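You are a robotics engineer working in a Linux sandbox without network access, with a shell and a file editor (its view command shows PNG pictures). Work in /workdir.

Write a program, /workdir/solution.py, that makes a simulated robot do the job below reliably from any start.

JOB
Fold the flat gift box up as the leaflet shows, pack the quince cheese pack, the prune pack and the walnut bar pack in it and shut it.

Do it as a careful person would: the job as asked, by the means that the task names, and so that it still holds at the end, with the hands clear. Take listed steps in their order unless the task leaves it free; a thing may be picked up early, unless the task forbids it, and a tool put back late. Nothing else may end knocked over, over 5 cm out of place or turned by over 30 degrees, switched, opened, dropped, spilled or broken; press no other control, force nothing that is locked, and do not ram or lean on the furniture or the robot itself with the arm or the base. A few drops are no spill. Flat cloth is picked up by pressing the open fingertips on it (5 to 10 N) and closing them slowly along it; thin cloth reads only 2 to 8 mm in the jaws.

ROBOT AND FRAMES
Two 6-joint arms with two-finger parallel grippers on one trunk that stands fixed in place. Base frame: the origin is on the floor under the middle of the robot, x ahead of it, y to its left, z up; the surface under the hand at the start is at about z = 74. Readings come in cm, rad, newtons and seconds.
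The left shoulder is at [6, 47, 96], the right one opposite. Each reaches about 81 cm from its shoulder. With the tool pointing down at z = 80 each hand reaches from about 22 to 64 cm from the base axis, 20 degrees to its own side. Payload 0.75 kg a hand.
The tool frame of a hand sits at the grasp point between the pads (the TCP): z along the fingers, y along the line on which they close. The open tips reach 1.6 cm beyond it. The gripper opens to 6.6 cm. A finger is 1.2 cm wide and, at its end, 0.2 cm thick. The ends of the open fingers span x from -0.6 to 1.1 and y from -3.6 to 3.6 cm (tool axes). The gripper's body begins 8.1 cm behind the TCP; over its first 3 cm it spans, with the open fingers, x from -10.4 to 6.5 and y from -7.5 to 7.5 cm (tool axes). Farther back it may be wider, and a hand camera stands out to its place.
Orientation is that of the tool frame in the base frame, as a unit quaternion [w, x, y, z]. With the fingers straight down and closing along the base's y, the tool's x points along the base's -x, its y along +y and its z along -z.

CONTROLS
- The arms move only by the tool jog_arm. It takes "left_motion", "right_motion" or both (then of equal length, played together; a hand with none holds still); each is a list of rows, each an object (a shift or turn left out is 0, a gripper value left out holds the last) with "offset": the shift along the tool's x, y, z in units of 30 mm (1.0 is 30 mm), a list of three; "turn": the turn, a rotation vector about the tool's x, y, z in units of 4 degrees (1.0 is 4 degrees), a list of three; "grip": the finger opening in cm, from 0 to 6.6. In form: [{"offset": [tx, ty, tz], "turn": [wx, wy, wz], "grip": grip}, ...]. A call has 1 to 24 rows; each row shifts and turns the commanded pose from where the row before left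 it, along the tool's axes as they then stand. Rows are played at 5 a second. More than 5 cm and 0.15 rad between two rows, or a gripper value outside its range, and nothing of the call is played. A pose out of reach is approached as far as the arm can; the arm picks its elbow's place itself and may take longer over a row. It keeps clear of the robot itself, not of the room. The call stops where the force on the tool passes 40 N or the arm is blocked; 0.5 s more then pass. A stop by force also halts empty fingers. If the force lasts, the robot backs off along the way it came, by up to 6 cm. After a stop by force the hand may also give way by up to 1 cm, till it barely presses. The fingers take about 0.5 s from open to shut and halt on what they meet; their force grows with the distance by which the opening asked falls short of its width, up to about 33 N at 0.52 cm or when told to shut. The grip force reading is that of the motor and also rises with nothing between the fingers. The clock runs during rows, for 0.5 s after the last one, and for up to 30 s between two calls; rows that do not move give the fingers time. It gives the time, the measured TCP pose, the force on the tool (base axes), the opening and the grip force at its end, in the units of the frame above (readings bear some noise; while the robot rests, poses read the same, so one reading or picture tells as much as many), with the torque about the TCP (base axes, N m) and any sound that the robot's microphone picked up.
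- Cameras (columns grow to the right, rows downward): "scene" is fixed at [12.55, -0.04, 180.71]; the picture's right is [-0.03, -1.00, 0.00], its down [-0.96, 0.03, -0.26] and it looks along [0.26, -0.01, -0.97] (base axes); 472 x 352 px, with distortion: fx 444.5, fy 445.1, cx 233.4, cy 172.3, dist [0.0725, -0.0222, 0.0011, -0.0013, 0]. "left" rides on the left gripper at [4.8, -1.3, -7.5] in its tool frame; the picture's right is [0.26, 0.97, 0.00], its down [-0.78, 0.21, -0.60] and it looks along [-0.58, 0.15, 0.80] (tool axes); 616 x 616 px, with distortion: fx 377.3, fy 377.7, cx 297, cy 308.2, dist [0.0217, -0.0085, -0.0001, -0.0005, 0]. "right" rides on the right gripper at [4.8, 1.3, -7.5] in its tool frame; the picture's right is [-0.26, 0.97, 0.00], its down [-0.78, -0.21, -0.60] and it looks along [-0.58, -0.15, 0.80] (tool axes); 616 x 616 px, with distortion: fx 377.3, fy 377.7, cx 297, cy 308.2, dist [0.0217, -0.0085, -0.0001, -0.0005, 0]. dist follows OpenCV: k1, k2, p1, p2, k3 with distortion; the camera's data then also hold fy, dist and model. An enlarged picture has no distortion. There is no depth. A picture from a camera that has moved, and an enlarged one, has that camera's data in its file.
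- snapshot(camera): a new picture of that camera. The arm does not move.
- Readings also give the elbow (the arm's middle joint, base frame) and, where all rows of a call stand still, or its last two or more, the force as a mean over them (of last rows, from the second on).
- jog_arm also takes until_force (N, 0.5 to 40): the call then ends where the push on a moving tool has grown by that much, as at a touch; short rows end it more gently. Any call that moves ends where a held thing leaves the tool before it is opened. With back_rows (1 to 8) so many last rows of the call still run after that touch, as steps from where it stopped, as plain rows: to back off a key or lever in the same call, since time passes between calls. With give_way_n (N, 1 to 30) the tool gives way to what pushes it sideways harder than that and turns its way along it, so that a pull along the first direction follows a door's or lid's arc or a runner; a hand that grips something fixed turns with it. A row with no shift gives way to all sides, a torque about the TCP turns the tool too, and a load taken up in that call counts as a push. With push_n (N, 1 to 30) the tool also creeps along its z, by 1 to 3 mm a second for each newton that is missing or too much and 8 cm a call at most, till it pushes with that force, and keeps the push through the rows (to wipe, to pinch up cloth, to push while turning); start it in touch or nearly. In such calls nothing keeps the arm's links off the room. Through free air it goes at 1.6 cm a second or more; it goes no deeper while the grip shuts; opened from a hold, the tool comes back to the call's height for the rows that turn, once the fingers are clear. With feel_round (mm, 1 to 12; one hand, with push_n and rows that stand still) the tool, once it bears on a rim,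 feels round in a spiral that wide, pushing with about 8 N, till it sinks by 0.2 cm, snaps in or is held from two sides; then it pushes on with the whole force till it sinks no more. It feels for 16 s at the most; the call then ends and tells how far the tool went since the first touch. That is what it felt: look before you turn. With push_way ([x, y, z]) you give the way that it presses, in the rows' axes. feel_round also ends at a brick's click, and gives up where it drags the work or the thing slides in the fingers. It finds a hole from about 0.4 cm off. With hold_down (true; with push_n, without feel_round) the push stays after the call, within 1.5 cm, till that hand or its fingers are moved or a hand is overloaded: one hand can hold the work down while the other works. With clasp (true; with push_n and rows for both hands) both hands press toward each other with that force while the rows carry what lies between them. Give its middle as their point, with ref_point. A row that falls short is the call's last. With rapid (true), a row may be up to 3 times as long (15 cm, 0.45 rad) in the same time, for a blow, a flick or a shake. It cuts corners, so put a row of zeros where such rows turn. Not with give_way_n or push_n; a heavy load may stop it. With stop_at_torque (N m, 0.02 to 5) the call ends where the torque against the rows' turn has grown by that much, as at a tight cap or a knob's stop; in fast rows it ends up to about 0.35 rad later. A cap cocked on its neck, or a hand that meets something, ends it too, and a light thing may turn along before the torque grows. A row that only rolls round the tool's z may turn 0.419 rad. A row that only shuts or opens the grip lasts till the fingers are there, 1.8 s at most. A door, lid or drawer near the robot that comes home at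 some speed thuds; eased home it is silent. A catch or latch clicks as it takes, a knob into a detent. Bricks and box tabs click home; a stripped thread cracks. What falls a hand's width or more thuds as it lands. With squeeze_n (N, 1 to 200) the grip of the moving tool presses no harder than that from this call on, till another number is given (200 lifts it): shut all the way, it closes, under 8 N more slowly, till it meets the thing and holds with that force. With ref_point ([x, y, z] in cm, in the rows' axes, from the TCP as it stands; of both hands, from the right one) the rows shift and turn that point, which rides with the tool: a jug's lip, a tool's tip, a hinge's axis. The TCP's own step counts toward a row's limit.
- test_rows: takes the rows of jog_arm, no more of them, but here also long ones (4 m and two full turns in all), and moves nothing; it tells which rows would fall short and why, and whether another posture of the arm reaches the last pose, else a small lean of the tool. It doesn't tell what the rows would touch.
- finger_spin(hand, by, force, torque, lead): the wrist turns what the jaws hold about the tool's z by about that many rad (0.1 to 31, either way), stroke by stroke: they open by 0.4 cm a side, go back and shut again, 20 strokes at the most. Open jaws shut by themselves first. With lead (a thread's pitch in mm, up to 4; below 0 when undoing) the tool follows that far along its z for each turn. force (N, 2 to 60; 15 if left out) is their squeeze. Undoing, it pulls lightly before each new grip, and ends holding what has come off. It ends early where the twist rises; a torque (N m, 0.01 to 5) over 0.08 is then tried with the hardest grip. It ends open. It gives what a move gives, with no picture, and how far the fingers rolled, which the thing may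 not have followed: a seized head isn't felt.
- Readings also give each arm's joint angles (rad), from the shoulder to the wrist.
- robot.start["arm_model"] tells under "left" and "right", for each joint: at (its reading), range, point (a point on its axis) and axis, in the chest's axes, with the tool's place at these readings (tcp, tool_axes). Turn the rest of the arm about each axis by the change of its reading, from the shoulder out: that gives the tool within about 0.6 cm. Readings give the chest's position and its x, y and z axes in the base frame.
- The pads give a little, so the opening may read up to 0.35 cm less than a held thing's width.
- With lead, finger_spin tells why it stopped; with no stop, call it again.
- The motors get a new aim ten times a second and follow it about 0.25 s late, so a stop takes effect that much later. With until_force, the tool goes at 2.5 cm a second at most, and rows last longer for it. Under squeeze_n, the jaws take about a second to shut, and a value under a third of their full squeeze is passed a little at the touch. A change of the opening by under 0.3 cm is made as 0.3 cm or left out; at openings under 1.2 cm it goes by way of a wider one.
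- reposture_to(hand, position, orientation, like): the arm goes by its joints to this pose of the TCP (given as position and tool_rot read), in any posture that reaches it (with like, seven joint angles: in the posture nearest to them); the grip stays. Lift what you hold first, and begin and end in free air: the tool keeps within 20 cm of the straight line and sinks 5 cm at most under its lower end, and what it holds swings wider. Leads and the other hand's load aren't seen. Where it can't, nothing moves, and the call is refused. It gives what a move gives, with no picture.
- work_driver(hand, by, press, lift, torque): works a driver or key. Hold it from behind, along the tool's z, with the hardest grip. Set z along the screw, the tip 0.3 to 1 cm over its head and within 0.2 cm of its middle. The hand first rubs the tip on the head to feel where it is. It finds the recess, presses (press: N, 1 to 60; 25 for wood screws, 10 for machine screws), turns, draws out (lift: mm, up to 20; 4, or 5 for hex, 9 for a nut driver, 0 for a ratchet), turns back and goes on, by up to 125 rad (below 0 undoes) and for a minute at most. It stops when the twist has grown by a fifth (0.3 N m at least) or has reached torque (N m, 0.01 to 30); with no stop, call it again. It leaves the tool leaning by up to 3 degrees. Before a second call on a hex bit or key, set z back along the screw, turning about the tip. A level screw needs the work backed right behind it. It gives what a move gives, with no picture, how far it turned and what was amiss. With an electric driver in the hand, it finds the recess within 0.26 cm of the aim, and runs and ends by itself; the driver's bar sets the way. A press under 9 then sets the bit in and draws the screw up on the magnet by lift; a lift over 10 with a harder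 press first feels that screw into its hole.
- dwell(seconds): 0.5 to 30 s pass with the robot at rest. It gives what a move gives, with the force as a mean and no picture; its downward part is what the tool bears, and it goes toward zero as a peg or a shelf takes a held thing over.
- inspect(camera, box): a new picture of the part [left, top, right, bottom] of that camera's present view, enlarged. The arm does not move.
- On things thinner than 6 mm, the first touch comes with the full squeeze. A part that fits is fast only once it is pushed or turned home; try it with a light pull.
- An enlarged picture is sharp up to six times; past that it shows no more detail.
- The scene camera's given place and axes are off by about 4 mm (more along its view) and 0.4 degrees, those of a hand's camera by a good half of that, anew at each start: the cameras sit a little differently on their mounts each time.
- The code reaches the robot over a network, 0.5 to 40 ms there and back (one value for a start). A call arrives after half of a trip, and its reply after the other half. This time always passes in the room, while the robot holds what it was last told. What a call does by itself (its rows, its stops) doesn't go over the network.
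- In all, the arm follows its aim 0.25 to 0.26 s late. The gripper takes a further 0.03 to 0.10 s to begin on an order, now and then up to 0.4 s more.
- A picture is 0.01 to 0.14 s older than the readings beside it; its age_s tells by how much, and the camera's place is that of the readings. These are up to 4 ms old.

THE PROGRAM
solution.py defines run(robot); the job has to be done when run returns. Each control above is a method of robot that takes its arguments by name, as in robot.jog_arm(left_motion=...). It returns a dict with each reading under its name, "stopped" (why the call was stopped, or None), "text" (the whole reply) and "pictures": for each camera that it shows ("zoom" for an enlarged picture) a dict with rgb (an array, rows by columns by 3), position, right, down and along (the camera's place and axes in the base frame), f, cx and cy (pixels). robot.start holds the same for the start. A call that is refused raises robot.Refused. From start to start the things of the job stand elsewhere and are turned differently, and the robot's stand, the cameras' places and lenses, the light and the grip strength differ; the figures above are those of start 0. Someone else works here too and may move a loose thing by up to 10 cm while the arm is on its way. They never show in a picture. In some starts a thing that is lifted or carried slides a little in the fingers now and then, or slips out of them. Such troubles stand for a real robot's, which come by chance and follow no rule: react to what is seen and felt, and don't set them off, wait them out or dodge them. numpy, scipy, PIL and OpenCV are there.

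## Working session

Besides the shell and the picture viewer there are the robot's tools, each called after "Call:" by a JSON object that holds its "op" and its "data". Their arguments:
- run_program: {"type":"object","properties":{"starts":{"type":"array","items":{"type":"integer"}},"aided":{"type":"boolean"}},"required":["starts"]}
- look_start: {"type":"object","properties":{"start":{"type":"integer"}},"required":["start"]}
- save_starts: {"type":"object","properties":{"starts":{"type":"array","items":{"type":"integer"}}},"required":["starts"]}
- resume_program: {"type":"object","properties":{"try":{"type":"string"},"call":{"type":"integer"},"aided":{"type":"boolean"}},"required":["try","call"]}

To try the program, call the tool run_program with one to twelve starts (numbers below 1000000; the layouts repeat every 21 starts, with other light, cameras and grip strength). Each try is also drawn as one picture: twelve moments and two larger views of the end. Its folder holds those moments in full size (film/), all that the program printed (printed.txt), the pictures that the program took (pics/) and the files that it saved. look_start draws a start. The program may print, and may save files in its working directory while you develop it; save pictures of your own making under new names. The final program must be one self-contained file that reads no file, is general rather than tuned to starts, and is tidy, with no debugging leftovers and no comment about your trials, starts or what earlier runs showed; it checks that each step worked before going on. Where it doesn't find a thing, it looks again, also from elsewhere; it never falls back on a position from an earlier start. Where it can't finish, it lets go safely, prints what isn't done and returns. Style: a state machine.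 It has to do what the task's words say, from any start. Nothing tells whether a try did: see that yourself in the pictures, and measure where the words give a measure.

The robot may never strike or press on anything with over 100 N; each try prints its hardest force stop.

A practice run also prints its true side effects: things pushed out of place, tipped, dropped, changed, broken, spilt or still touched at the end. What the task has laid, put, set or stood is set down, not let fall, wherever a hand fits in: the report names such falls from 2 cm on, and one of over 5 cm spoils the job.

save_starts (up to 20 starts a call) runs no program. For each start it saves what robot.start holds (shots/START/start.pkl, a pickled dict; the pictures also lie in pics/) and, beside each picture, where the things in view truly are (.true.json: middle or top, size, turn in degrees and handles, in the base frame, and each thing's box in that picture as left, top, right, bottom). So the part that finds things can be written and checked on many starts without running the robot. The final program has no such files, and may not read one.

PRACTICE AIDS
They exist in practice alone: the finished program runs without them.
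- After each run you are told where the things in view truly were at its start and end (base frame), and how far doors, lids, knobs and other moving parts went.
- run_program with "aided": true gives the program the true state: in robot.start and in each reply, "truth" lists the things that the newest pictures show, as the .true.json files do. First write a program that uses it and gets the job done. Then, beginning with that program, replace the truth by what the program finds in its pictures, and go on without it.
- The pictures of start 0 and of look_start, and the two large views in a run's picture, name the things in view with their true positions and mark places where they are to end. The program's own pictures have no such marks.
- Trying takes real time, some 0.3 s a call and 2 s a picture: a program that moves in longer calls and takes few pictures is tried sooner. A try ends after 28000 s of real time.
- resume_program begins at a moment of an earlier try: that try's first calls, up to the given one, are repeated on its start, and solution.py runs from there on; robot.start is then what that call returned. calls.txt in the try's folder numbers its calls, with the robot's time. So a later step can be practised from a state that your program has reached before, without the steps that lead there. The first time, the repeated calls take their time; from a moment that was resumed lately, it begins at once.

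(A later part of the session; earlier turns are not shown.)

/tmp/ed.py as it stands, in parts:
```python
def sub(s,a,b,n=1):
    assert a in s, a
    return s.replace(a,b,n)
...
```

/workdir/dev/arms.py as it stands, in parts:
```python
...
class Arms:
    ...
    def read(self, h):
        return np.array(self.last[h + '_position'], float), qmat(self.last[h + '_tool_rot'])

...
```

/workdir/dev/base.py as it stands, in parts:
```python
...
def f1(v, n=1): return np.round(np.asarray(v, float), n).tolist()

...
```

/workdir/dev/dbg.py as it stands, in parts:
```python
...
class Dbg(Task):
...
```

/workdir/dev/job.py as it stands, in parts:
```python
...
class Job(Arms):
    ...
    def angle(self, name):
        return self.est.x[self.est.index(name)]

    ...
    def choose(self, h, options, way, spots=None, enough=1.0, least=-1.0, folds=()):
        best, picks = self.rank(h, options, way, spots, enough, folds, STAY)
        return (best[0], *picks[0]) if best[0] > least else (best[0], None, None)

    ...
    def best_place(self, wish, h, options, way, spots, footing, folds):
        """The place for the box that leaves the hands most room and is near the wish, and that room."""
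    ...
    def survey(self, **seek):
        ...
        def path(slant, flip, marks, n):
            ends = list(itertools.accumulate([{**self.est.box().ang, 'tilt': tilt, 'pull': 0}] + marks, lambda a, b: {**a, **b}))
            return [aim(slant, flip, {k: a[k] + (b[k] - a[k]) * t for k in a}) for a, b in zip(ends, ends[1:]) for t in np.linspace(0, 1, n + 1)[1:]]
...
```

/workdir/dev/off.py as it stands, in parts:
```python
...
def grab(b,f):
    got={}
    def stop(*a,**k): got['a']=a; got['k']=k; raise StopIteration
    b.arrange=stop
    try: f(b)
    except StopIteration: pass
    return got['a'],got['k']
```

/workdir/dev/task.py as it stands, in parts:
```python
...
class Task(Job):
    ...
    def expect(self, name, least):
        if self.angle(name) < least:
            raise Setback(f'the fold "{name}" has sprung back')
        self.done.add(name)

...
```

```bash
cd /workdir/dev; cat task.py; cat e1.py; cat s
```

```text
SIDES, WINGS = ('far', 'near'), ('far_wing', 'near_wing')
EARS = ('far_fe', 'far_be', 'near_fe', 'near_be')
RESTS = [(30, 40, 102), (24, 45, 104), (28, 20, 110), (20, 22, 104), (18, 45, 110)]


class Task(Job):
    """The states: each does a step, checks it and names the next state; a step that fails raises Setback."""

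    def orient(self):
        view = View(self.robot.start['pictures']['scene'], 'scene')
        work = np.array([[x, y, TABLE + 2] for x in range(23, 54, 2) for y in range(-44, 38, 2)])
        for h in HANDS:
            def hidden(rest):
                view.screens = silhouette(h, ik(h, np.array(rest, float), DOWN), 6.6)
                return round(view.screened(work).mean(), 2)
            self.rests[h] = min([(x, y * SIDE[h], z) for x, y, z in RESTS], key=hidden)
            self.reposture(h, self.home(h).p, DOWN)
        self.find(range(-90, 91, 2))
        self.room.foot, score = find_leaflet(self.whole, TABLE)
        self.room.top, edge = find_table(self.whole, TABLE)
        self.room.near_edge = max(edge, PLATE_EDGE)
        log('   room', self.rests, f1(self.room.foot, 0), round(float(score), 2), edge)
        if score < 0.4:
            raise Setback('the leaflet is not in sight')
        self.look([self.overhead(self.corners())])
        return 'calibrate'

    def calibrate(self):
        """Looks at the blank from several postures of each arm, which tells how their readings err."""
        shift = (self.est.box().p - [34, 5, 0]) * [1, 1, 0]
        for h, s in SIDE.items():
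            for p, z, yaw in (([33, 4 + 8 * s, 93], [0, -0.2 * s, -1], -70), ([34, 4 + 6 * s, 88], [0.3, -0.7 * s, -1], 20),
                              ([36, 4 + 3 * s, 90], [-0.2, -0.5 * s, -1], -170)):
                aims = [(Aim(p + t * shift, tool(z, rot(UP, s * yaw) @ Y), 6.6),) for t in (1, 0.75, 0.5, 0.25, 0)]
                _, option, _ = self.choose(h, aims, lambda a: [a], enough=2.0, least=0.5)
                if option is not None:
                    self.travel(h, *option)
                    self.look([h])
            self.travel(h, self.home(h))
        self.survey()
        return 'clear'

    def clear(self):
        """Moves aside the packs that lie where the box is to be folded."""
        for name in PACKS:
            self.locate(name)
        for name in sorted(PACKS, key=lambda name: self.packs[name].p[1]):
            if self.packs[name].corners()[:, 1].max() > CLEAR_Y:
                spot = self.parking(name)
                self.move_pack(name, lambda: spot)
        self.withdraw()
        return 'sides'

    def next_fold(self, names):
        """Of the folds not yet done, the one for which the box stands best."""
        handy = 'near' if self.est.box().p[0] > 37 else 'far'
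        return min((name for name in names if name not in self.done), key=lambda name: not name.startswith(handy), default=None)

    def expect(self, name, least):
        if self.angle(name) < least:
            raise Setback(f'the fold "{name}" has sprung back')
        self.done.add(name)

    def sides(self):
        name = self.next_fold(SIDES)
        if name is None:
            return 'ears'
        self.fold_side(name)
        self.expect(name, 76)
        return 'sides'

    def ears(self):
        name = self.next_fold(EARS)
        if name is None:
            return 'front_up'
        self.fold_ear(name)
        self.expect(name, 65)
        return 'ears'

    def front_up(self):
        if self.angle('front') < 25:
            self.raise_front()
        if self.angle('front') < 25:
            raise Setback('the front wall has sprung back')
        return 'front_top'

    def front_top(self):
        self.crease_top()
        return 'front_roll'

    def front_roll(self):
        if self.angle('top') < 70:
            self.roll_front()
        self.seat_tabs()
        self.survey()
        self.expect('front', 85)
        self.room.least_y = -6.0
        return 'back_up'

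    def back_up(self):
        if self.tries % 2:
            for name in ('far_be', 'near_be'):
                self.fold_ear(name)
        self.raise_back()
        self.expect('back', 24)
        return 'wings_in'

    def wings_in(self):
        for name in WINGS:
            if self.angle(name) < 40:
                self.fold_wing(name)
                if self.angle(name) < 40:
                    raise Setback('a wing has sprung back')
                return 'wings_in'
        return 'flap_in'

    def flap_in(self):
        if self.angle('flap') < 50:
            self.fold_flap()
        self.expect('flap', 50)
        return 'wings_upright'

    def wings_upright(self):
        name = self.next_fold(WINGS)
        if name is None:
            return 'lid_up'
        self.crease_wing(name)
        self.expect(name, 82)
        return 'wings_upright'

    def lid_up(self):
        self.stand_lid()
        self.expect('back', 28)
        self.seat_tabs()
        return 'pack'

    def pack(self):
        name = next((name for name in PACKS if name not in self.done), None)
        if name is None:
            return 'shut_lid'
        self.locate(name)
        self.move_pack(name, lambda: self.berth(name))
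        if not self.packed(name):
            raise Setback(f'the {name} pack does not lie flat in the box')
        self.done.add(name)
        return 'pack'

    def shut_lid(self):
        self.survey()
        self.lower_lid()
        self.tuck_flap()
        if not self.flush():
            raise Setback('the lid does not lie flush')
        return 'finished'

    def unsure(self, state):
        """The folds that a failed step may have left at any angle, with the angles between which to seek them."""
        name = self.next_fold({'sides': SIDES, 'ears': EARS, 'wings_in': WINGS, 'wings_upright': WINGS}.get(state, ()))
        if state == 'ears' and name:
            return {PANELS[name][0]: (66, 102), name: (-42, 102)}
        if state == 'wings_in':
            return {name: (0, 90) for name in WINGS}
        if name:
            return {name: (0, 105)}
        return {'front_up': {'front': (0, 90)}, 'front_top': {'front': (0, 90), 'top': (0, 60)}, 'front_roll': {'front': (21, 90)},
                'back_up': {'back': (0, 60), 'lid': (-6, 30)},
                'flap_in': {'back': (0, 60), 'flap': (0, 90)}, 'lid_up': {'back': (0, 70), 'lid': (-6, 45)},
                'shut_lid': {'back': (30, 90), 'lid': (6, 92)}}.get(state, {})

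    def free(self, h):
        """Takes a hand off whatever it touches."""
        a = Aim(*self.pose(h), self.opening(h))
        if self.carrying and h == 'right' and a.grip > 1.5:
            self.carrying = False
            a = a.moved(UP * (self.floor(a.p[:2]) + TIP + 0.4 - a.p[2]))
            self.go({h: [a]}, step=1)
        if h in self.holding:
            self.go({h: [self.holding[h]]})
            self.let_go(h)
        elif a.p[2] < TABLE + 6 or box_gap(self.balls(h), self.est.box()) < 4:
            a = a.moved(0, min(6.6, a.grip + 1.5 * (a.grip > 0.05)))
            back = self.backed(a, 5)
            self.go({h: [a, a, back.moved(UP * max(0, 2 + a.p[2] - back.p[2]))]}, squeeze_n=200)

    def let_everything_go(self):
        for h in sorted(HANDS, key=lambda h: h in self.holding):
            for _ in range(2):
                try:
                    self.free(h)
                    break
                except Setback:
                    self.holding.pop(h, None)
        self.carrying, self.est.tilt = False, 0.0

    def recover(self, state):
        self.let_everything_go()
        if state != 'orient':
            self.withdraw()
            for h in HANDS:
                self.reposture(h, self.home(h).p, DOWN)
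            self.est.loosen(0.7, 2)
            self.survey(**self.unsure(state))

    def work(self, state='orient'):
        setbacks, troubled = 0, False
        while state != 'finished':
            try:
                if troubled:
                    self.recover(state)
                self.mark(state)
                state, troubled, self.tries = getattr(self, state)(), False, 0
            except (Setback, ArithmeticError, ValueError) as setback:
                if not isinstance(setback, Setback): log(__import__('traceback').format_exc()[-900:])
                log('SETBACK', state, self.n, setback)
                setbacks, troubled, self.tries = setbacks + 1, True, self.tries + 1
                if self.tries > 4 or setbacks > 24:
                    self.let_everything_go()
                    print(f'Not done: the step "{state}" and all after it, since {setback}.')
                    return
        print('The box is folded, packed and shut.')
def run(robot):
    b = Dbg(robot)
    b.work(re.sub(r'\d+$', '', b.resumed) if b.resumed else 'orient')
    log('END', b.angs(True), 'real=%d' % (time.time() - T0))
#!/usr/bin/env python3
# s [run] : compact summary of all starts of a run
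import sys,glob,re
pre=sys.argv[1] if len(sys.argv)>1 else sorted(glob.glob('/workdir/runs/*'))[-1].split('/')[-1][:3]
for d in sorted(glob.glob(f'/workdir/runs/{pre}*')):
    try: L=open(d+'/log.txt').read().split('\n')
    except OSError: print(d,'no log'); continue
    out=[]; last=None; wrong={}
    for i,l in enumerate(L):
        if l.startswith('=='):
            s=l.split()
            if s[1]!=last: out.append(f'{s[1]}{s[2][2:]}')
            last=s[1]
        elif l.startswith('SETBACK'): out.append('\n  !! '+l[8:130]+'\n    ')
        elif l.startswith('   place'): out.append('>')
        elif 'Error' in l or l.startswith('  File'): out.append('\n'+l)
        elif l.startswith('END'): out.append('\n  '+l)
        elif 'SOUND' in l and 'click' not in l: out.append('['+l.strip()[6:60]+']')
        elif 'SOUND' in l: out.append('click')
        m=re.search(r'WRONG \{(.*?)\}',l)
        if m and '?' not in m[1]:
            for w in m[1].split(', '):
                n,v=w.split(': '); a,b=map(float,v.split('/'))
                if abs(a-b)>9 and abs(a-b-wrong.get(n,0))>5: out.append(f'({n} {v})')
                wrong[n]=a-b
    print(d.split('/')[-1],' '.join(out))
```

```bash
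cd /workdir/dev; cat off.py; cat dbg.py; cat /tmp/ed.py
```

```text
import sys,json,pickle,glob
sys.path.insert(0,'/workdir/dev')
for _f in ('base','kin','model','see','plan','arms','job','task'): exec(open(f'/workdir/dev/{_f}.py').read())
def load(f):
    d=json.load(open(f.replace('.png','.json')))
    for k in ('position','right','down','along','dist'):
        if k in d: d[k]=np.array(d[k],float)
    d['rgb']=cv2.imread(f)[...,::-1].copy(); return d
def sheet(ims,cols,path='/tmp/a.png',size=None):
    if size: ims=[cv2.resize(i,size,interpolation=cv2.INTER_AREA) for i in ims]
    ims=list(ims)
    while len(ims)%cols: ims.append(ims[0]*0)
    cv2.imwrite(path,np.vstack([np.hstack(ims[i:i+cols]) for i in range(0,len(ims),cols)])[...,::-1])

def rundir(n=None):
    if isinstance(n,str): return '/workdir/runs/'+n
    return sorted(glob.glob('/workdir/runs/*'))[-1] if n is None else glob.glob('/workdir/runs/%03d*'%n)[0]
def trace(n=None):
    out=[]
    with open(rundir(n)+'/trace.pkl','rb') as f:
        while True:
            try:
                t=pickle.load(f)
                if out and 'left_position' not in t[2]: t[2].update({k:v for k,v in out[-1][2].items() if k not in t[2]})
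                out.append(t)
            except EOFError: return out

def picn(n,run=None):
    d=pickle.load(open(rundir(run)+f'/pic{n}.pkl','rb')); d['rgb']=cv2.imdecode(d['rgb'],-1); return d
def picns(run=None): return sorted(int(f.split('pic')[-1][:-4]) for f in glob.glob(rundir(run)+'/pic*.pkl'))

def draw(box,w):
    im=w.pic['rgb'].copy(); k,L,u,n,backed=visible_rim(box,w)
    for p,b in zip(u,backed): cv2.circle(im,tuple(np.round(p).astype(int)),1,(0,255,255) if b else (255,0,0),-1)
    if hasattr(w,'match'):
        k,t,r,wt,bk=w.match
        for p in t[(wt>0)&(np.abs(r)<1.5)]: cv2.circle(im,tuple(np.round(p).astype(int)),1,(0,255,0),-1)
    return im
def truebox(r,box=None):
    T={x['name'].replace('flat gift box ',''):x for x in r['truth']}
    if 'flat gift box' not in T: return box
    c=T['flat gift box']['centre']; b=Box(c[0],c[1],math.radians(T['flat gift box']['yaw']))
    for k,x in T.items():
        if 'now' in x: b.ang[SHORT[k]]=x['now']
    return b

def mkview(n,T,run=None):
    p=picn(n,run); h=p['cam'].split('_')[0]; r=T[n][2]
    if h=='scene': return View(p,h)
    tl=(np.array(r[h+'_position']),qmat(r[h+'_tool_rot'])); q=ik(h,*tl,joints(r,h))
    return View(p,h,q,tl)

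exec(open('/workdir/dev/dbg.py').read())
def offjob(run,name):
    global RESUME
    f=sorted(glob.glob(f'/workdir/runs/{run:03d}*/ck_{name}.pkl'))[-1]; RESUME=(name,base64.b64encode(open(f,'rb').read()))
    class R: Refused=ValueError; start=pickle.loads(open(f,'rb').read())['last']
    import os; os.chdir('/tmp')
    return Dbg(R)
def why(h,aims,room,box):
    for a in aims:
        q,e,bey=postures(h,a.p,a.R); B=placed_balls(a.p,a.R,e,hand_balls(6.6 if a.grip is None else a.grip))
        pl=[plate_gap(B[i:i+1]) for i in range(len(B))]
        print('  ease %.1f plate %.1f(ball %d) leaflet %.1f table %.1f box %.1f'%(ease(q)-3*bey,min(pl)+.3,np.argmin(pl),room.leaflet_gap(B)-.3,(B[FINGERS:,2]-B[FINGERS:,3]).min()-TABLE,box_gap(B[FINGERS:],box.bent(a.folds or {}))+1.2),f1(q,2),f1(a.p))
def grab(b,f):
    got={}
    def stop(*a,**k): got['a']=a; got['k']=k; raise StopIteration
    b.arrange=stop
    try: f(b)
    except StopIteration: pass
    return got['a'],got['k']
import pickle, base64, time
T0 = time.time()
class Dbg(Task):
    def __init__(self, robot):
        self.truth = {}; self.n = 0; self.lines = []
        if 'RESUME' in globals():
            self.robot = robot
            d = pickle.loads(base64.b64decode(RESUME[1]))
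            class R: start = d['last']; Refused = robot.Refused
            Job.__init__(self, R); self.robot = robot
            self.est.__dict__.update(d.pop('est')); self.room.__dict__.update(d.pop('room'))
            for h, a in d.pop('aim').items(): self.aim[h].__dict__.update(a)
            w = d.pop('whole'); self.whole = View(dict(w, rgb=np.zeros(w['shape'], np.uint8)), 'scene'); self.holding = {h: Aim(**{k: v for k, v in a.items() if k != 'folds'}) for h, a in d.pop('holding').items()}
            for n, k in d.pop('packs', {}).items(): self.packs[n] = Pack(n, 0, 0, 0, 0); self.packs[n].__dict__.update(k)
            self.__dict__.update(d); self.resumed = RESUME[0]
        else:
            Job.__init__(self, robot); self.resumed = None
        self.note(robot.start, 'start', {})
    def note(self, r, control, args):
        with open('trace.pkl', 'ab') as f: pickle.dump((self.n, dict(self.sent), {k: v for k, v in r.items() if k != 'pictures'}, {h: (a.p, a.R, a.force) for h, a in self.aim.items()}, control, self.est.x.copy()), f)
        for x in r.get('truth') or []: self.truth[x['name'].replace('flat gift box ', '')] = dict(x, seen=self.n)
        odd = [l for l in r['text'].split('\n') if l and l.split(':')[0] not in r and 'times; it has' not in l]
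        if odd: log('  ODD', self.n, odd)
        if r.get('stopped'): log('  STOP', self.n, r['stopped'][:150])
        for key in r:
            if 'sound' in key or 'heard' in key: log('  SOUND', self.n, r[key])
        if control in ('snapshot', 'inspect'):
            cam = args['camera']; pic = r['pictures'][cam if control == 'snapshot' else 'zoom']
            with open(f'pic{self.n}.pkl', 'wb') as f: pickle.dump(dict(pic, rgb=cv2.imencode('.png', pic['rgb'])[1], cam=cam + ('' if control == 'snapshot' else '_zoom'), est=dict(self.est.__dict__)), f)
    def call(self, control, **args):
        r = Job.call(self, control, **args); self.n += 1; self.note(r, control, args); return r
    def save(self, name, quiet=False):
        d = {k: v for k, v in self.__dict__.items() if k not in ('robot', 'last', 'est', 'aim', 'room', 'resumed', 'whole', 'holding', 'packs')}
        d['packs'] = {n: k.__dict__ for n, k in self.packs.items()}
        d['whole'] = dict(self.whole.pic, rgb=None, shape=self.whole.pic['rgb'].shape); d['holding'] = {h: a.__dict__ for h, a in self.holding.items()}
        d.update(est=self.est.__dict__, room=self.room.__dict__, aim={h: a.__dict__ for h, a in self.aim.items()}, last={k: v for k, v in self.last.items() if k != 'pictures'})
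        with open(f'ck_{name}.pkl', 'wb') as f: pickle.dump(d, f)
        if not quiet: log('CK', name, self.n, 't=%d' % self.last['clock'])
    def mark(self, state):
        log(f'== {state} n={self.n} t={self.last["clock"]:.0f} real={time.time()-T0:.0f}')
        if self.whole is not None and not self.tries: self.save(f'{state}{self.n}', True)
    def true_angles(self): return {SHORT[k]: v['now'] for k, v in self.truth.items() if 'now' in v}
    def fine(self, names=('front', 'top', 'inner')):
        T = self.true_angles(); return '/'.join(str(T.get(n)) for n in names)
    def angs(self, every=False):
        now = {SHORT[k] + ('' if v['seen'] == self.n else '?'): round(v['now']) for k, v in sorted(self.truth.items()) if 'now' in v}
        old = getattr(self, 'shown', {}); self.shown = {k.strip('?'): v for k, v in now.items()}
        return ' '.join(f'{k}={v}' for k, v in now.items() if (every and v) or old.get(k.strip('?'), 0) != v)
    def boxs(self):
        v = self.truth.get('flat gift box')
        if v is None: return ''
        s = f"box={v['centre'][0]},{v['centre'][1]},{v['yaw']:.0f}" + (f" tilt {v['tilt']}" if v['tilt'] else '') + ('' if v['seen'] == self.n else '?')
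        old = getattr(self, 'shownbox', ''); self.shownbox = s
        return '' if s == old else s
    def show(self, tag='', hs=''):
        s = f'[{self.n}] {tag}'; B = self.est.box()
        for h in ([hs] if hs in HANDS else HANDS if hs else []):
            p, R = self.pose(h); a = self.aim[h]
            s += f' {h[0]}:{f1((p+R@a.at-B.p+[0,0,.15])@B.R,1)} e={f1(self.miss(h)@B.R,1)} F={[round(v) for v in self.last[h+"_force"]]} g={self.opening(h)}'
        log(s.replace(', ', ','), self.angs(), self.boxs())
    def seen(self, tag, share, good):
        E = self.est; T = self.true_angles(); v = self.truth.get('flat gift box')
        bad = {n: f'{a:.0f}/{T[n]:.0f}' for n, a in E.box().ang.items() if n in T and abs(a - T[n]) > 3}
        d = f1(np.r_[E.x[:2] - v['centre'][:2], math.degrees(E.x[2]) - v['yaw']]) if v else f1(np.r_[E.x[:2], math.degrees(E.x[2])])
        log(f'[{self.n}] look {tag} {share:.2f} {good:.0f} d={d}'.replace(', ', ','), ('WRONG ' + str(bad).replace("'", '')) if bad else '', self.angs() if T else {n: round(a) for n, a in E.box().ang.items() if abs(a) > 2}, self.boxs())
        if CHEAT:
            for n in bad: E.expect(2, **{n: T[n]})
    def seen_pack(self, name, view, pack, share):
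        t = [v for k, v in self.truth.items() if k.startswith(name)]
        if pack is None: return log(f'[{self.n}] pack {name} {view.cam[0]} NONE')
        d = np.r_[pack.p[:2], math.degrees(pack.yaw)]
        if t: d -= [*t[0]['centre'][:2], t[0]['yaw']]; d[2] = (d[2] + 90) % 180 - 90
        B = self.est.box(); v = self.truth.get('flat gift box'); more = ''
        if t and v and pack.p[2] > TABLE: more = f"true in box {f1((np.array(t[0]['centre']) - v['centre']) @ Rz(math.radians(v['yaw'])))} {(t[0]['yaw'] - v['yaw']) % 180:.0f} tilt {t[0]['tilt']}"
        log(f'[{self.n}] pack {name} {view.cam[0]} {share:.2f} d={f1(d)} {"SIDE" if pack.size[2] > 3 else ""} {more}'.replace(', ', ','))
CHEAT = False
def sub(s,a,b,n=1):
    assert a in s, a
    return s.replace(a,b,n)
def between(s,a,b,new):
    i=s.index(a); j=s.index(b,i); return s[:i]+new+s[j:]
```

```bash
cd /workdir/dev; cat arms.py; cat base.py
```

```text
STIFF = np.array([80.0, 165.0, 130.0, 22.0, 35.0, 18.0])
SLACK = np.array([0.006, 0.012, 0.006, 0.006, 0.003, 0.007])
SAG = np.array([0, 0.042, 0.031, 0.03, 0.06, 0])
DOWN = tool([0, 0, -1], [0, 1, 0])
SIDE = {'left': 1, 'right': -1}


class Setback(Exception):
    """A step did not go as planned."""


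class Arms:
    """Moves the soft arms to true poses: allows for their sag, friction and reading errors, and for wanted forces."""

    def __init__(self, robot):
        self.robot, self.last = robot, robot.start
        self.est, self.room, self.clicks = Estimate(), Room(), 0
        self.sent, self.aim, self.q, self.carrying = {}, {}, {}, False
        self.rests = {h: (33, 36 * SIDE[h], 102) for h in HANDS}
        self.slack = {h: np.zeros(6) for h in HANDS}
        self.bias = {h: np.zeros(6) for h in HANDS}
        for h in HANDS:
            self.adopt(h)

    def call(self, control, **args):
        try:
            reply = getattr(self.robot, control)(**args)
        except self.robot.Refused as refusal:
            for h in HANDS:
                self.adopt(h, keep_command=True)
            raise Setback(str(refusal)) from None
        if 'left_position' in reply:
            self.last = reply
        self.clicks += str(reply.get('heard')).count('click')
        return reply

    def read(self, h):
        return np.array(self.last[h + '_position'], float), qmat(self.last[h + '_tool_rot'])

    def read_joints(self, h):
        q = np.delete(np.array(self.last[h + '_joint angles'], float), 2)
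        exact = ik(h, *self.read(h), q)
        return q if exact is None else exact

    def opening(self, h):
        return self.last[h + '_gripper_width']

    def posture(self, h):
        return self.read_joints(h) + self.est.x[OFFSET[h]]

    def pose(self, h):
        return fk(h, self.posture(h))

    def balls(self, h):
        return arm_balls(h, self.posture(h), self.opening(h))

    def miss(self, h):
        (p, R), a = self.pose(h), self.aim[h]
        return p - a.p + (R - a.R) @ a.at

    def adopt(self, h, keep_command=False):
        self.q[h], self.aim[h] = self.posture(h), Aim(*self.pose(h))
        if not keep_command:
            self.sent[h] = self.read(h)
        self.slack[h][:] = 0

    def reposture(self, h, p, R):
        self.call('reposture_to', hand=h, position=[float(v) for v in p], orientation=matq(R))
        self.adopt(h)
        self.sent[h] = (np.array(p, float), R)

    def command(self, h, a):
        """The pose to be sent so that the hand comes to the aim."""
        q = ik(h, a.p, a.R, self.q[h])
        if q is None or (q < LIMITS[:, 0]).any() or (q > LIMITS[:, 1]).any():
            raise Setback('a pose is out of reach')
        self.bias[h] *= math.exp(-np.abs(q - self.q[h]).max() / 0.6)
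        self.slack[h] = np.clip(self.slack[h] + 3 * (q - self.q[h]), -SLACK, SLACK)
        self.q[h] = q
        _, _, axes, pts = fk(h, q, True)
        torque = np.cross(axes, a.p + a.R @ a.at - pts) @ a.force / 100
        sag = SAG * (np.cross(axes, a.p - a.R[:, 2] * 10 - pts) @ [0, 0, -0.01])
        return fk(h, q - self.est.x[OFFSET[h]] + self.slack[h] + self.bias[h] - sag + torque / STIFF)

    def play(self, aims, **options):
        """Sends both hands through their lists of aims, a row or more for each; card may slip on the way."""
        rows, poses, origin = {h: [] for h in aims}, {h: [self.sent[h]] for h in aims}, []
        for i in range(max(len(v) for v in aims.values())):
            steps = {}
            for h, seq in aims.items():
                a = seq[min(i, len(seq) - 1)]
                (p, R), (p2, R2) = poses[h][-1], self.command(h, a)
                steps[h] = p, R, p2 - p, logR(R.T @ R2), a.grip
            n = max(math.ceil(max(np.linalg.norm(d) / 4.5, np.linalg.norm(w) / 0.14, 1)) for _, _, d, w, _ in steps.values())
            origin += [i] * n
            for h, (p, R, d, w, grip) in steps.items():
                for j in range(1, n + 1):
                    row = {'offset': (poses[h][-1][1].T @ d / n / 3).tolist(), 'turn': (np.degrees(w) / n / 4).tolist()}
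                    rows[h].append(row if grip is None else dict(row, grip=float(grip)))
                    poses[h].append((p + d * j / n, R @ rotv(w * j / n)))
        self.aim.update({h: seq[-1] for h, seq in aims.items()})
        for k in range(0, len(origin), 24):
            reply = self.call('jog_arm', **{h + '_motion': v[k:k + 24] for h, v in rows.items()}, **options)
            short = [line for line in reply['text'].splitlines() if 'out of reach' in line]
            why = reply['stopped'] or ' '.join(short)
            row = re.search(r'row (\d+)', why)
            played = min(k + (int(row[1]) if row else 24), len(origin))
            self.sent.update({h: v[played] for h, v in poses.items()})
            if not why:
                continue
            rest = {h: aims[h][min(origin[played - 1], len(aims[h]) - 1):] if h in aims else [self.aim[h]] for h in HANDS}
            for h in HANDS:
                self.adopt(h, keep_command=not reply['stopped'] and h + ' hand' not in why)
            if 'left the tool' not in why or self.carrying:
                raise Setback(why)
            return self.play(rest, **options)

    @staticmethod
    def between(a, way, step=2.5, turn=5.5):
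        """Aims in short steps from a through the way, each leg straight for its point `at`."""
        out = []
        for b in way:
            w, start, end = logR(a.R.T @ b.R), a.p + a.R @ b.at, b.p + b.R @ b.at
            n = math.ceil(max(1, np.linalg.norm(end - start) / step, math.degrees(np.linalg.norm(w)) / turn,
                              np.linalg.norm(b.force - a.force) / 6) - 1e-6)
            for t in np.arange(1, n + 1) / n:
                R = a.R @ rotv(w * t)
                grip = b.grip if None in (a.grip, b.grip) else a.grip + (b.grip - a.grip) * t
                out.append(Aim(start + (end - start) * t - R @ b.at, R, grip, a.force + (b.force - a.force) * t, b.at))
            a = b
        return out

    def go(self, ways, step=2.5, turn=5.5, **options):
        self.play({h: self.between(self.aim[h], way, step, turn) for h, way in ways.items()}, **options)

    def settle(self, h, tolerance=0.15):
        """Corrects what the hand still misses of its aim, in free air."""
        for _ in range(2):
            if np.linalg.norm(self.miss(h)) < tolerance:
                return
            d = self.q[h] - self.posture(h)
            self.bias[h] += 0.6 * d
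            self.slack[h] = np.clip(self.slack[h] + d * (np.abs(d) > 0.0015), -SLACK, SLACK)
            self.play({h: [self.aim[h]]})

    def dwell(self, seconds):
        self.call('dwell', seconds=seconds)

    def home(self, h):
        return Aim(self.rests[h], DOWN, 6.6)

    def route(self, h, stops, grip):
        """Aims along straight lines in joint space through these postures."""
        out, a = [], self.q[h]
        for b in stops:
            n = int(np.max(np.abs(b - a) / [0.055, 0.055, 0.07, 0.12, 0.12, 0.135])) + 1
            out += [Aim(*fk(h, a + (b - a) * (i + 1) / n), grip) for i in range(n)]
            a = b
        return out

    def raised(self, h, a, height):
        """The posture of an aim lifted to this height, drawn toward the shoulder as far as reach demands."""
        q = ik(h, a.p, a.R)
        inward = unit((MIRROR[h] @ SHOULDER - a.p) * [1, 1, 0])
        for d in range(0, 20, 2):
            up = ik(h, a.p + UP * max(0, height - a.p[2]) + inward * d, a.R, q)
            if up is not None and ease(up) > 0.5:
                return up
        return q

    def travel(self, h, goal):
        """Takes a hand through free air to an aim, by the shortest of several ways that has room."""
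        end = ik(h, goal.p, goal.R)
        if end is None:
            raise Setback('a pose is out of reach')
        here, home = Aim(*fk(h, self.q[h])), ik(h, self.home(h).p, DOWN)
        ways = [[end]]
        for height in (86, 92, 100):
            a, b = self.raised(h, here, height), self.raised(h, goal, height)
            ways += [[a, end], [b, end], [a, b, end], [a, np.r_[home[:5], a[5]], np.r_[home[:5], b[5]], b, end]]
        other, box, best = self.balls(OTHER[h]), self.est.box(), None
        grip = self.opening(h) if goal.grip is None else goal.grip
        for stops in ways:
            aims = self.route(h, stops, goal.grip)
            rooms, q = [], self.q[h]
            for a in [here] + aims:
                q = ik(h, a.p, a.R, q)
                balls = arm_balls(h, q, grip)
                rooms.append(min(2.0, self.room.gap(balls), gap(balls, other), box_gap(balls, box), balls[:FINGERS, 2].min() - TABLE - 3))
            k = np.arange(len(rooms))
            wanted = np.minimum(2.0, np.minimum(rooms[0] + 0.3 * k, rooms[-1] + 0.3 * k[::-1]))
            cost = len(aims) + 100 * max(0, np.max(wanted - rooms) - 0.3)
            if best is None or cost < best[0]:
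                best = cost, aims
            if cost == len(aims):
                break
        self.play({h: best[1][:-1] + [goal]})
import copy
import itertools
import math
import re
import numpy as np
import cv2
from scipy.optimize import least_squares
from scipy.spatial.transform import Rotation as Rot

def unit(v):
    v = np.asarray(v, float)
    return v / np.linalg.norm(v)
def rotv(v): return Rot.from_rotvec(np.asarray(v, float)).as_matrix()
def rot(axis, deg): return rotv(unit(axis) * math.radians(deg))
def logR(R): return Rot.from_matrix(R).as_rotvec()
def qmat(q): return Rot.from_quat([q[1], q[2], q[3], q[0]]).as_matrix()
def matq(R):
    q = Rot.from_matrix(R).as_quat(); return [float(q[3]), float(q[0]), float(q[1]), float(q[2])]
def tool(z, y):
    z = unit(z); y = np.asarray(y, float); y = unit(y - z * (y @ z))
    return np.column_stack([np.cross(y, z), y, z])
def tand(a):
    return math.tan(math.radians(a))


def polar(a):
    return math.cos(math.radians(a)), math.sin(math.radians(a))
def f1(v, n=1): return np.round(np.asarray(v, float), n).tolist()

def log(*a):
    with open('log.txt', 'a') as f: print(*a, file=f)
SHORT = {'left side': 'near', 'right side': 'far', 'left front ear': 'near_fe', 'right front ear': 'far_fe', 'left back ear': 'near_be', 'right back ear': 'far_be', 'front wall': 'front', 'wall top': 'top', 'inner wall': 'inner', 'back wall': 'back', 'lid': 'lid', 'left lid wing': 'near_wing', 'right lid wing': 'far_wing', 'lid flap': 'flap'}
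def project(pic, P):
    P = np.atleast_2d(np.asarray(P, float)) - pic['position']
    z = P @ pic['along']; x = P @ pic['right'] / z; y = P @ pic['down'] / z
    if 'dist' in pic:
        k1, k2, p1, p2, k3 = pic['dist']; r2 = x * x + y * y; k = 1 + r2 * (k1 + r2 * (k2 + r2 * k3))
        x, y = x * k + 2 * p1 * x * y + p2 * (r2 + 2 * x * x), y * k + p1 * (r2 + 2 * y * y) + 2 * p2 * x * y
    return np.column_stack([pic['f'] * x + pic['cx'], pic.get('fy', pic['f']) * y + pic['cy']])
```

```bash
cd /workdir/dev; python3 - <<'E'
import sys; sys.path.insert(0,'/tmp')
from ed import *
s=open('task.py').read()
s=sub(s,"""        self.survey()
        self.expect('front', 85)
""","""        self.survey()
        if self.angle('front') < 85:
            self.est.expect(4, top=45, inner=62)
        self.expect('front', 85)
""")
open('task.py','w').write(s)
E
cat > /tmp/t3.py <<'E'
exec(open('/workdir/dev/off.py').read())
import re,os
os.chdir('/tmp')
for d in sys.argv[1:]:
  for ck in sorted(glob.glob(f'/workdir/runs/{d}/ck_*.pkl'),key=lambda f:int(re.findall(r'(\d+)\.pkl',f)[0])):
    st=re.sub(r'\d+\.pkl','',ck.split('ck_')[1])
    if st not in ('sides','ears','front_up','front_top','front_roll','wings_upright'): continue
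    RESUME=(st,base64.b64encode(open(ck,'rb').read()))
    class R: Refused=ValueError; start=pickle.loads(open(ck,'rb').read())['last']
    b=Dbg(R)
    try: a,k=grab(b,lambda b:getattr(b,st)())
    except (KeyError,AttributeError): continue
    t=time.time()
    room,opt,press=b.choose(a[1],a[2],a[3],a[4],1.3,folds=k.get('folds',()))
    out=f'{room:.1f}'
    if room<0.9:
        bp=b.best_place(a[0],a[1],a[2],a[3],a[4],a[5] if len(a)>5 else None,k.get('folds',()))
        out+=f' best {bp[1]:.1f} {f1(bp[0])}'
    print(d[-7:],ck.split('ck_')[1][:-4],f1(b.est.x[:3],1),out,f'{time.time()-t:.0f}s',flush=True)
E
(timeout 500 python3 /tmp/t3.py 044_start2 046_start7 > /tmp/o1.txt 2>&1 &); timeout 500 python3 /tmp/t3.py 046_start5 046_start16 046_start9 > /tmp/o2.txt 2>&1; sleep 5; cat /tmp/o1.txt /tmp/o2.txt
```

```text
_start2 sides26 [32.5, 3.8, 0.2] 1.3 1s
_start2 sides49 [32.4, 4.6, 0.2] -2.6 best 0.3 [39.0, 4.0, 0.0] 3s
_start2 ears87 [40.8, 9.9, -0.1] -0.1 best 1.6 [37.0, 2.0, 0.0] 0s
_start2 ears104 [40.9, 9.8, -0.1] 1.3 0s
_start2 ears142 [40.9, 10.3, -0.1] -9.0 best 1.6 [34.0, 4.0, 0.0] 0s
_start2 ears190 [34.7, 4.6, -0.0] 1.3 0s
_start2 front_up207 [34.6, 4.4, -0.0] 0.5 best 0.6 [35.0, 4.0, 0.0] 1s
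_start2 front_top230 [34.5, 4.2, -0.0] 0.5 best 0.6 [35.0, 4.0, 0.0] 0s
_start2 front_roll246 [34.2, 3.9, -0.0] 1.1 0s
_start2 wings_upright350 [37.9, -3.6, -0.1] 1.3 0s
_start2 wings_upright368 [37.7, -3.8, -0.1] 0.2 best 1.5 [36.0, -6.0, 0.1] 1s
_start7 sides38 [25.8, 8.0, -0.2] -1.6 best 1.2 [34.0, 4.0, 0.1] 4s
_start7 sides84 [31.7, 7.1, 0.1] -2.6 best -0.2 [40.0, 4.0, 0.2] 3s
_start7 ears130 [38.0, 3.5, 0.1] 1.3 0s
_start7 ears168 [38.1, 4.0, 0.1] 1.3 0s
_start7 ears188 [38.5, 4.4, 0.1] -4.8 best 1.6 [33.0, 4.0, 0.0] 0s
_start7 ears227 [34.4, 3.8, 0.0] 1.3 0s
_start7 front_up247 [34.5, 3.9, 0.1] 0.5 best 0.5 [34.0, 4.0, 0.0] 0s
_start5 sides37 [33.6, 4.4, -0.1] 0.0 best 1.3 [38.0, 6.0, 0.0] 3s
_start5 sides81 [33.4, 6.9, 0.1] -2.6 best 0.1 [40.0, 4.0, 0.0] 3s
_start5 ears124 [39.8, 5.2, 0.1] 1.3 0s
_start5 ears142 [40.0, 5.1, 0.1] 1.3 0s
_start5 ears160 [40.3, 5.3, 0.1] -9.0 best 1.6 [34.0, 4.0, 0.0] 0s
_start5 ears195 [35.5, 4.3, 0.0] 1.3 0s
_start5 front_up214 [35.5, 4.4, 0.0] 0.6 best 0.5 [35.0, 4.0, 0.0] 0s
_start5 front_top239 [35.6, 4.1, 0.0] 0.6 best 0.5 [35.0, 4.0, 0.0] 0s
_start5 front_roll256 [35.8, 3.8, 0.0] 0.9 best 0.8 [35.0, 4.0, 0.0] 0s
_start5 wings_upright410 [34.9, 4.4, 0.0] 0.4 best 1.6 [37.0, -4.0, 0.0] 1s
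_start5 wings_upright436 [35.9, -3.8, 0.0] -0.1 best 1.6 [37.0, -6.0, 0.0] 1s
start16 sides58 [50.1, 21.2, -0.2] -2.6 best 1.3 [39.0, 4.0, 0.1] 4s
start16 sides93 [44.1, 5.0, -0.2] -9.0 best 0.4 [34.0, 10.0, 0.0] 3s
start16 ears135 [35.9, 10.5, 0.1] -9.0 best 1.6 [35.0, 2.0, 0.0] 0s
start16 ears171 [35.8, 3.2, 0.0] 1.3 0s
start16 ears189 [35.9, 3.3, 0.0] 1.1 0s
start16 ears241 [38.3, 9.8, -0.2] 1.3 0s
start16 front_up259 [38.3, 9.9, -0.2] -8.9 best 0.5 [35.0, 4.0, 0.0] 0s
start16 front_top284 [38.5, 9.9, -0.2] -9.0 best 0.5 [35.0, 4.0, 0.0] 0s
start16 front_roll318 [36.0, 4.9, -0.0] 0.9 0s
_start9 sides59 [46.0, 8.2, -0.2] 1.3 1s
_start9 sides84 [46.3, 8.4, -0.2] -9.0 best 0.4 [34.0, 10.0, 0.0] 3s
```

```bash
cd /workdir/dev; ./mk e1.py && wc ../solution.py
```

```text
  2183  15115 116081 ../solution.py
```

Call:
{"op": "run_program", "data": {"starts": [1,4,5,6,7,8,9,10,11,12,16,18], "aided": true}}

```text
start 1: the program ran to its end; ended at 1085 s after 527 calls; force stops 0; side effects: none; picture: runs/049_start1/film.png
truly, at the start (base frame, cm): flat gift box middle [32.6, 11.4, 74.1], turned -22.0 degrees; quince cheese pack middle [25.2, -10.7, 75.1], turned -13.0 degrees; flat gift box inside top [32.7, 11.5, 74.3], turned -22.0 degrees; prune pack middle [47.1, -12.9, 75.1], turned -25.0 degrees; walnut bar pack middle [43.2, -27.1, 75.0], turned 34.0 degrees; flat gift box right side middle [43.0, 7.1, 74.1], turned to 0.0 degrees (shut 90.0, open 0.0); flat gift box front wall middle [28.2, 0.5, 74.1], turned to -0.0 degrees (shut 90.0, open 0.0); flat gift box back wall middle [37.1, 22.2, 74.1], turned to -0.0 degrees (shut 90.0, open 0.0); flat gift box left side middle [22.3, 15.6, 74.1], turned to 0.0 degrees (shut 90.0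, open 0.0); flat gift box wall top middle [27.1, -2.2, 74.1], turned to -0.0 degrees (shut 90.0, open 0.0); flat gift box right front ear middle [38.5, -3.8, 74.1], turned to -0.0 degrees (shut 90.0, open 0.0); flat gift box right back ear middle [47.4, 17.9, 74.1], turned to 0.0 degrees (shut 90.0, open 0.0); flat gift box left front ear middle [17.8, 4.8, 74.1], turned to -0.0 degrees (shut 90.0, open 0.0); flat gift box inner wall middle [26.0, -4.8, 74.1], turned to 0.0 degrees (shut 90.0, open 0.0); flat gift box left back ear middle [26.7, 26.4, 74.1], turned to 0.0 degrees (shut 90.0, open 0.0); flat gift box lid middle [41.4, 32.5, 74.1], turned to 0.0 degrees (shut 90.0, open 0.0)
truly, at the end (base frame, cm): flat gift box middle [36.1, -5.9, 74.1], turned -5.0 degrees; flat gift box wall top middle [35.3, -14.7, 79.3], turned to 85.9 degrees (shut 90.0, open 0.0); flat gift box front wall middle [35.2, -15.0, 76.7], turned to 89.4 degrees (shut 90.0, open 0.0); flat gift box lid flap middle [35.3, -13.9, 77.5], turned to 88.1 degrees (shut 90.0, open 0.0); flat gift box inner wall middle [35.3, -14.3, 76.8], turned to 93.3 degrees (shut 90.0, open 0.0); flat gift box lid middle [36.2, -5.2, 79.4], turned to 91.4 degrees (shut 90.0, open 0.0); flat gift box left lid wing middle [28.2, -4.8, 77.4], turned to 95.3 degrees (shut 90.0, open 0.0); flat gift box left side middle [27.5, -5.0, 76.7], turned to 89.2 degrees (shut 90.0, open 0.0); flat gift box left back ear middle [31.2, 3.5, 76.7], turned to 89.4 degrees (shut 90.0, open 0.0); flat gift box right lid wing middle [44.3, -6.3, 77.4], turned to 91.0 degrees (shut 90.0, open 0.0); flat gift box right side middle [44.8, -6.7, 76.7], turned to 89.2 degrees (shut 90.0, open 0.0)
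truly, parts that move: flat gift box right side turns from 90 (shut) to 0 (open) degrees: 0 at the start, 0 to 139.8 on the way, 89.2 at the end; flat gift box front wall turns from 90 (shut) to 0 (open) degrees: -0 at the start, -1.2 to 90.5 on the way, 89.4 at the end; flat gift box back wall turns from 90 (shut) to 0 (open) degrees: -0 at the start, -2.1 to 90.5 on the way, 87.5 at the end; flat gift box left side turns from 90 (shut) to 0 (open) degrees: 0 at the start, 0 to 146.9 on the way, 89.2 at the end; flat gift box wall top turns from 90 (shut) to 0 (open) degrees: -0 at the start, -2.4 to 93 on the way, 85.9 at the end; flat gift box right front ear turns from 90 (shut) to 0 (open) degrees: -0 at the start, -10.7 to 150.7 on the way, 89.6 at the end; flat gift box right back ear turns from 90 (shut) to 0 (open) degrees: 0 at the start, -10.7 to 158.2 on the way, 89.4 at the end; flat gift box left front ear turns from 90 (shut) to 0 (open) degrees: -0 at the start, -28 to 152.2 on the way, 89.6 at the end
The box is folded, packed and shut.

start 4: the program ran to its end; ended at 1184 s after 572 calls; force stops 1, the hardest at 40 N; side effects: none; picture: runs/049_start4/film.png
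truly, at the start (base frame, cm): flat gift box middle [33.0, 15.4, 74.1], turned -26.0 degrees; quince cheese pack middle [25.8, -31.3, 75.1], turned 14.0 degrees; flat gift box inside top [33.1, 15.6, 74.3], turned -26.0 degrees; prune pack middle [28.7, -18.6, 75.1], turned -90.0 degrees; walnut bar pack middle [42.6, -15.8, 75.0], turned -29.0 degrees; flat gift box front wall middle [27.8, 4.9, 74.1], turned to -0.0 degrees (shut 90.0, open 0.0); flat gift box right side middle [43.1, 10.5, 74.1], turned to 0.0 degrees (shut 90.0, open 0.0); flat gift box right front ear middle [37.9, -0.1, 74.1], turned to -0.0 degrees (shut 90.0, open 0.0); flat gift box wall top middle [26.5, 2.3, 74.1], turned to -0.0 degrees (shut 90.0, open 0.0); flat gift box inner wall middle [25.3, -0.2, 74.1], turned to 0.0 degrees (shut 90.0, open 0.0); flat gift box left side middle [22.9, 20.4, 74.1], turned to 0.0 degrees (shut 90.0, open 0.0); flat gift box left front ear middle [17.8, 9.8, 74.1], turned to -0.0 degrees (shut 90.0, open 0.0); flat gift box back wall middle [38.2, 25.9, 74.1], turned to -0.0 degrees (shut 90.0, open 0.0); flat gift box right back ear middle [48.2, 20.9, 74.1], turned to 0.0 degrees (shut 90.0, open 0.0); flat gift box left back ear middle [28.1, 30.8, 74.1], turned to 0.0 degrees (shut 90.0, open 0.0); flat gift box lid middle [43.1, 36.0, 74.1], turned to 0.0 degrees (shut 90.0, open 0.0)
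truly, at the end (base frame, cm): flat gift box middle [37.2, -4.9, 74.1], turned -5.0 degrees; flat gift box wall top middle [36.4, -13.7, 79.3], turned to 82.8 degrees (shut 90.0, open 0.0); flat gift box front wall middle [36.4, -14.0, 76.7], turned to 89.5 degrees (shut 90.0, open 0.0); flat gift box inner wall middle [36.5, -13.3, 76.8], turned to 96.4 degrees (shut 90.0, open 0.0); flat gift box lid flap middle [36.5, -12.9, 77.2], turned to 87.6 degrees (shut 90.0, open 0.0); flat gift box back wall middle [38.0, 4.4, 76.7], turned to 87.7 degrees (shut 90.0, open 0.0)
truly, parts that move: flat gift box front wall turns from 90 (shut) to 0 (open) degrees: -0 at the start, -1 to 90.4 on the way, 89.5 at the end; flat gift box right side turns from 90 (shut) to 0 (open) degrees: 0 at the start, 0 to 141.9 on the way, 89.3 at the end; flat gift box right front ear turns from 90 (shut) to 0 (open) degrees: -0 at the start, -15.2 to 149.3 on the way, 89.6 at the end; flat gift box wall top turns from 90 (shut) to 0 (open) degrees: -0 at the start, -0.1 to 85.7 on the way, 82.8 at the end; flat gift box inner wall turns from 90 (shut) to 0 (open) degrees: 0 at the start, -0.3 to 107 on the way, 96.4 at the end; flat gift box left side turns from 90 (shut) to 0 (open) degrees: 0 at the start, 0 to 143.8 on the way, 89.3 at the end; flat gift box left front ear turns from 90 (shut) to 0 (open) degrees: -0 at the start, -21.3 to 152.5 on the way, 89.6 at the end; flat gift box back wall turns from 90 (shut) to 0 (open) degrees: -0 at the start, -2.2 to 90.5 on the way, 87.7 at the end
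The box is folded, packed and shut.

start 5: the program ran to its end; ended at 1108 s after 556 calls; force stops 1, the hardest at 40 N; side effects: none; picture: runs/049_start5/film.png
truly, at the start (base frame, cm): flat gift box middle [33.8, 5.1, 74.1], turned -8.0 degrees; quince cheese pack middle [29.9, -26.1, 75.1], turned -164.0 degrees; flat gift box inside top [33.8, 5.3, 74.3], turned -8.0 degrees; prune pack middle [32.3, -41.4, 75.1], turned -73.0 degrees; walnut bar pack middle [42.2, -21.0, 75.0], turned 80.0 degrees; flat gift box front wall middle [32.1, -6.5, 74.1], turned to -0.0 degrees (shut 90.0, open 0.0); flat gift box wall top middle [31.7, -9.3, 74.1], turned to -0.0 degrees (shut 90.0, open 0.0); flat gift box left front ear middle [21.0, -4.9, 74.1], turned to -0.0 degrees (shut 90.0, open 0.0); flat gift box left side middle [22.6, 6.7, 74.1], turned to 0.0 degrees (shut 90.0, open 0.0); flat gift box inner wall middle [31.3, -12.1, 74.1], turned to 0.0 degrees (shut 90.0, open 0.0); flat gift box right front ear middle [43.2, -8.1, 74.1], turned to -0.0 degrees (shut 90.0, open 0.0); flat gift box right side middle [44.9, 3.6, 74.1], turned to 0.0 degrees (shut 90.0, open 0.0); flat gift box back wall middle [35.4, 16.8, 74.1], turned to -0.0 degrees (shut 90.0, open 0.0); flat gift box left back ear middle [24.3, 18.3, 74.1], turned to 0.0 degrees (shut 90.0, open 0.0); flat gift box right back ear middle [46.5, 15.1, 74.1], turned to 0.0 degrees (shut 90.0, open 0.0); flat gift box lid middle [37.0, 27.9, 74.1], turned to 0.0 degrees (shut 90.0, open 0.0)
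truly, at the end (base frame, cm): flat gift box middle [36.4, -5.7, 74.1], turned 6.0 degrees; flat gift box wall top middle [37.2, -14.5, 79.3], turned to 84.3 degrees (shut 90.0, open 0.0); flat gift box front wall middle [37.3, -14.8, 76.7], turned to 89.5 degrees (shut 90.0, open 0.0); flat gift box inner wall middle [37.2, -14.1, 76.8], turned to 94.8 degrees (shut 90.0, open 0.0); flat gift box lid flap middle [37.2, -13.7, 77.1], turned to 88.1 degrees (shut 90.0, open 0.0); flat gift box left lid wing middle [28.2, -6.2, 77.2], turned to 90.2 degrees (shut 90.0, open 0.0); flat gift box left side middle [27.7, -6.5, 76.7], turned to 89.2 degrees (shut 90.0, open 0.0); flat gift box lid middle [36.3, -5.0, 79.2], turned to 91.8 degrees (shut 90.0, open 0.0)
truly, parts that move: flat gift box front wall turns from 90 (shut) to 0 (open) degrees: -0 at the start, -1.3 to 90.5 on the way, 89.5 at the end; flat gift box wall top turns from 90 (shut) to 0 (open) degrees: -0 at the start, -0.5 to 96.5 on the way, 84.3 at the end; flat gift box left front ear turns from 90 (shut) to 0 (open) degrees: -0 at the start, -19.6 to 150.5 on the way, 89.6 at the end; flat gift box left side turns from 90 (shut) to 0 (open) degrees: 0 at the start, 0 to 143.2 on the way, 89.2 at the end; flat gift box inner wall turns from 90 (shut) to 0 (open) degrees: 0 at the start, -0.1 to 109 on the way, 94.8 at the end; flat gift box right front ear turns from 90 (shut) to 0 (open) degrees: -0 at the start, -11.2 to 150.8 on the way, 89.6 at the end; flat gift box right side turns from 90 (shut) to 0 (open) degrees: 0 at the start, 0 to 140 on the way, 89.2 at the end; flat gift box back wall turns from 90 (shut) to 0 (open) degrees: -0 at the start, -2.1 to 90.6 on the way, 88.3 at the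 end
The box is folded, packed and shut.

start 6: the program ran to its end; ended at 878 s after 433 calls; force stops 0; side effects: none; picture: runs/049_start6/film.png
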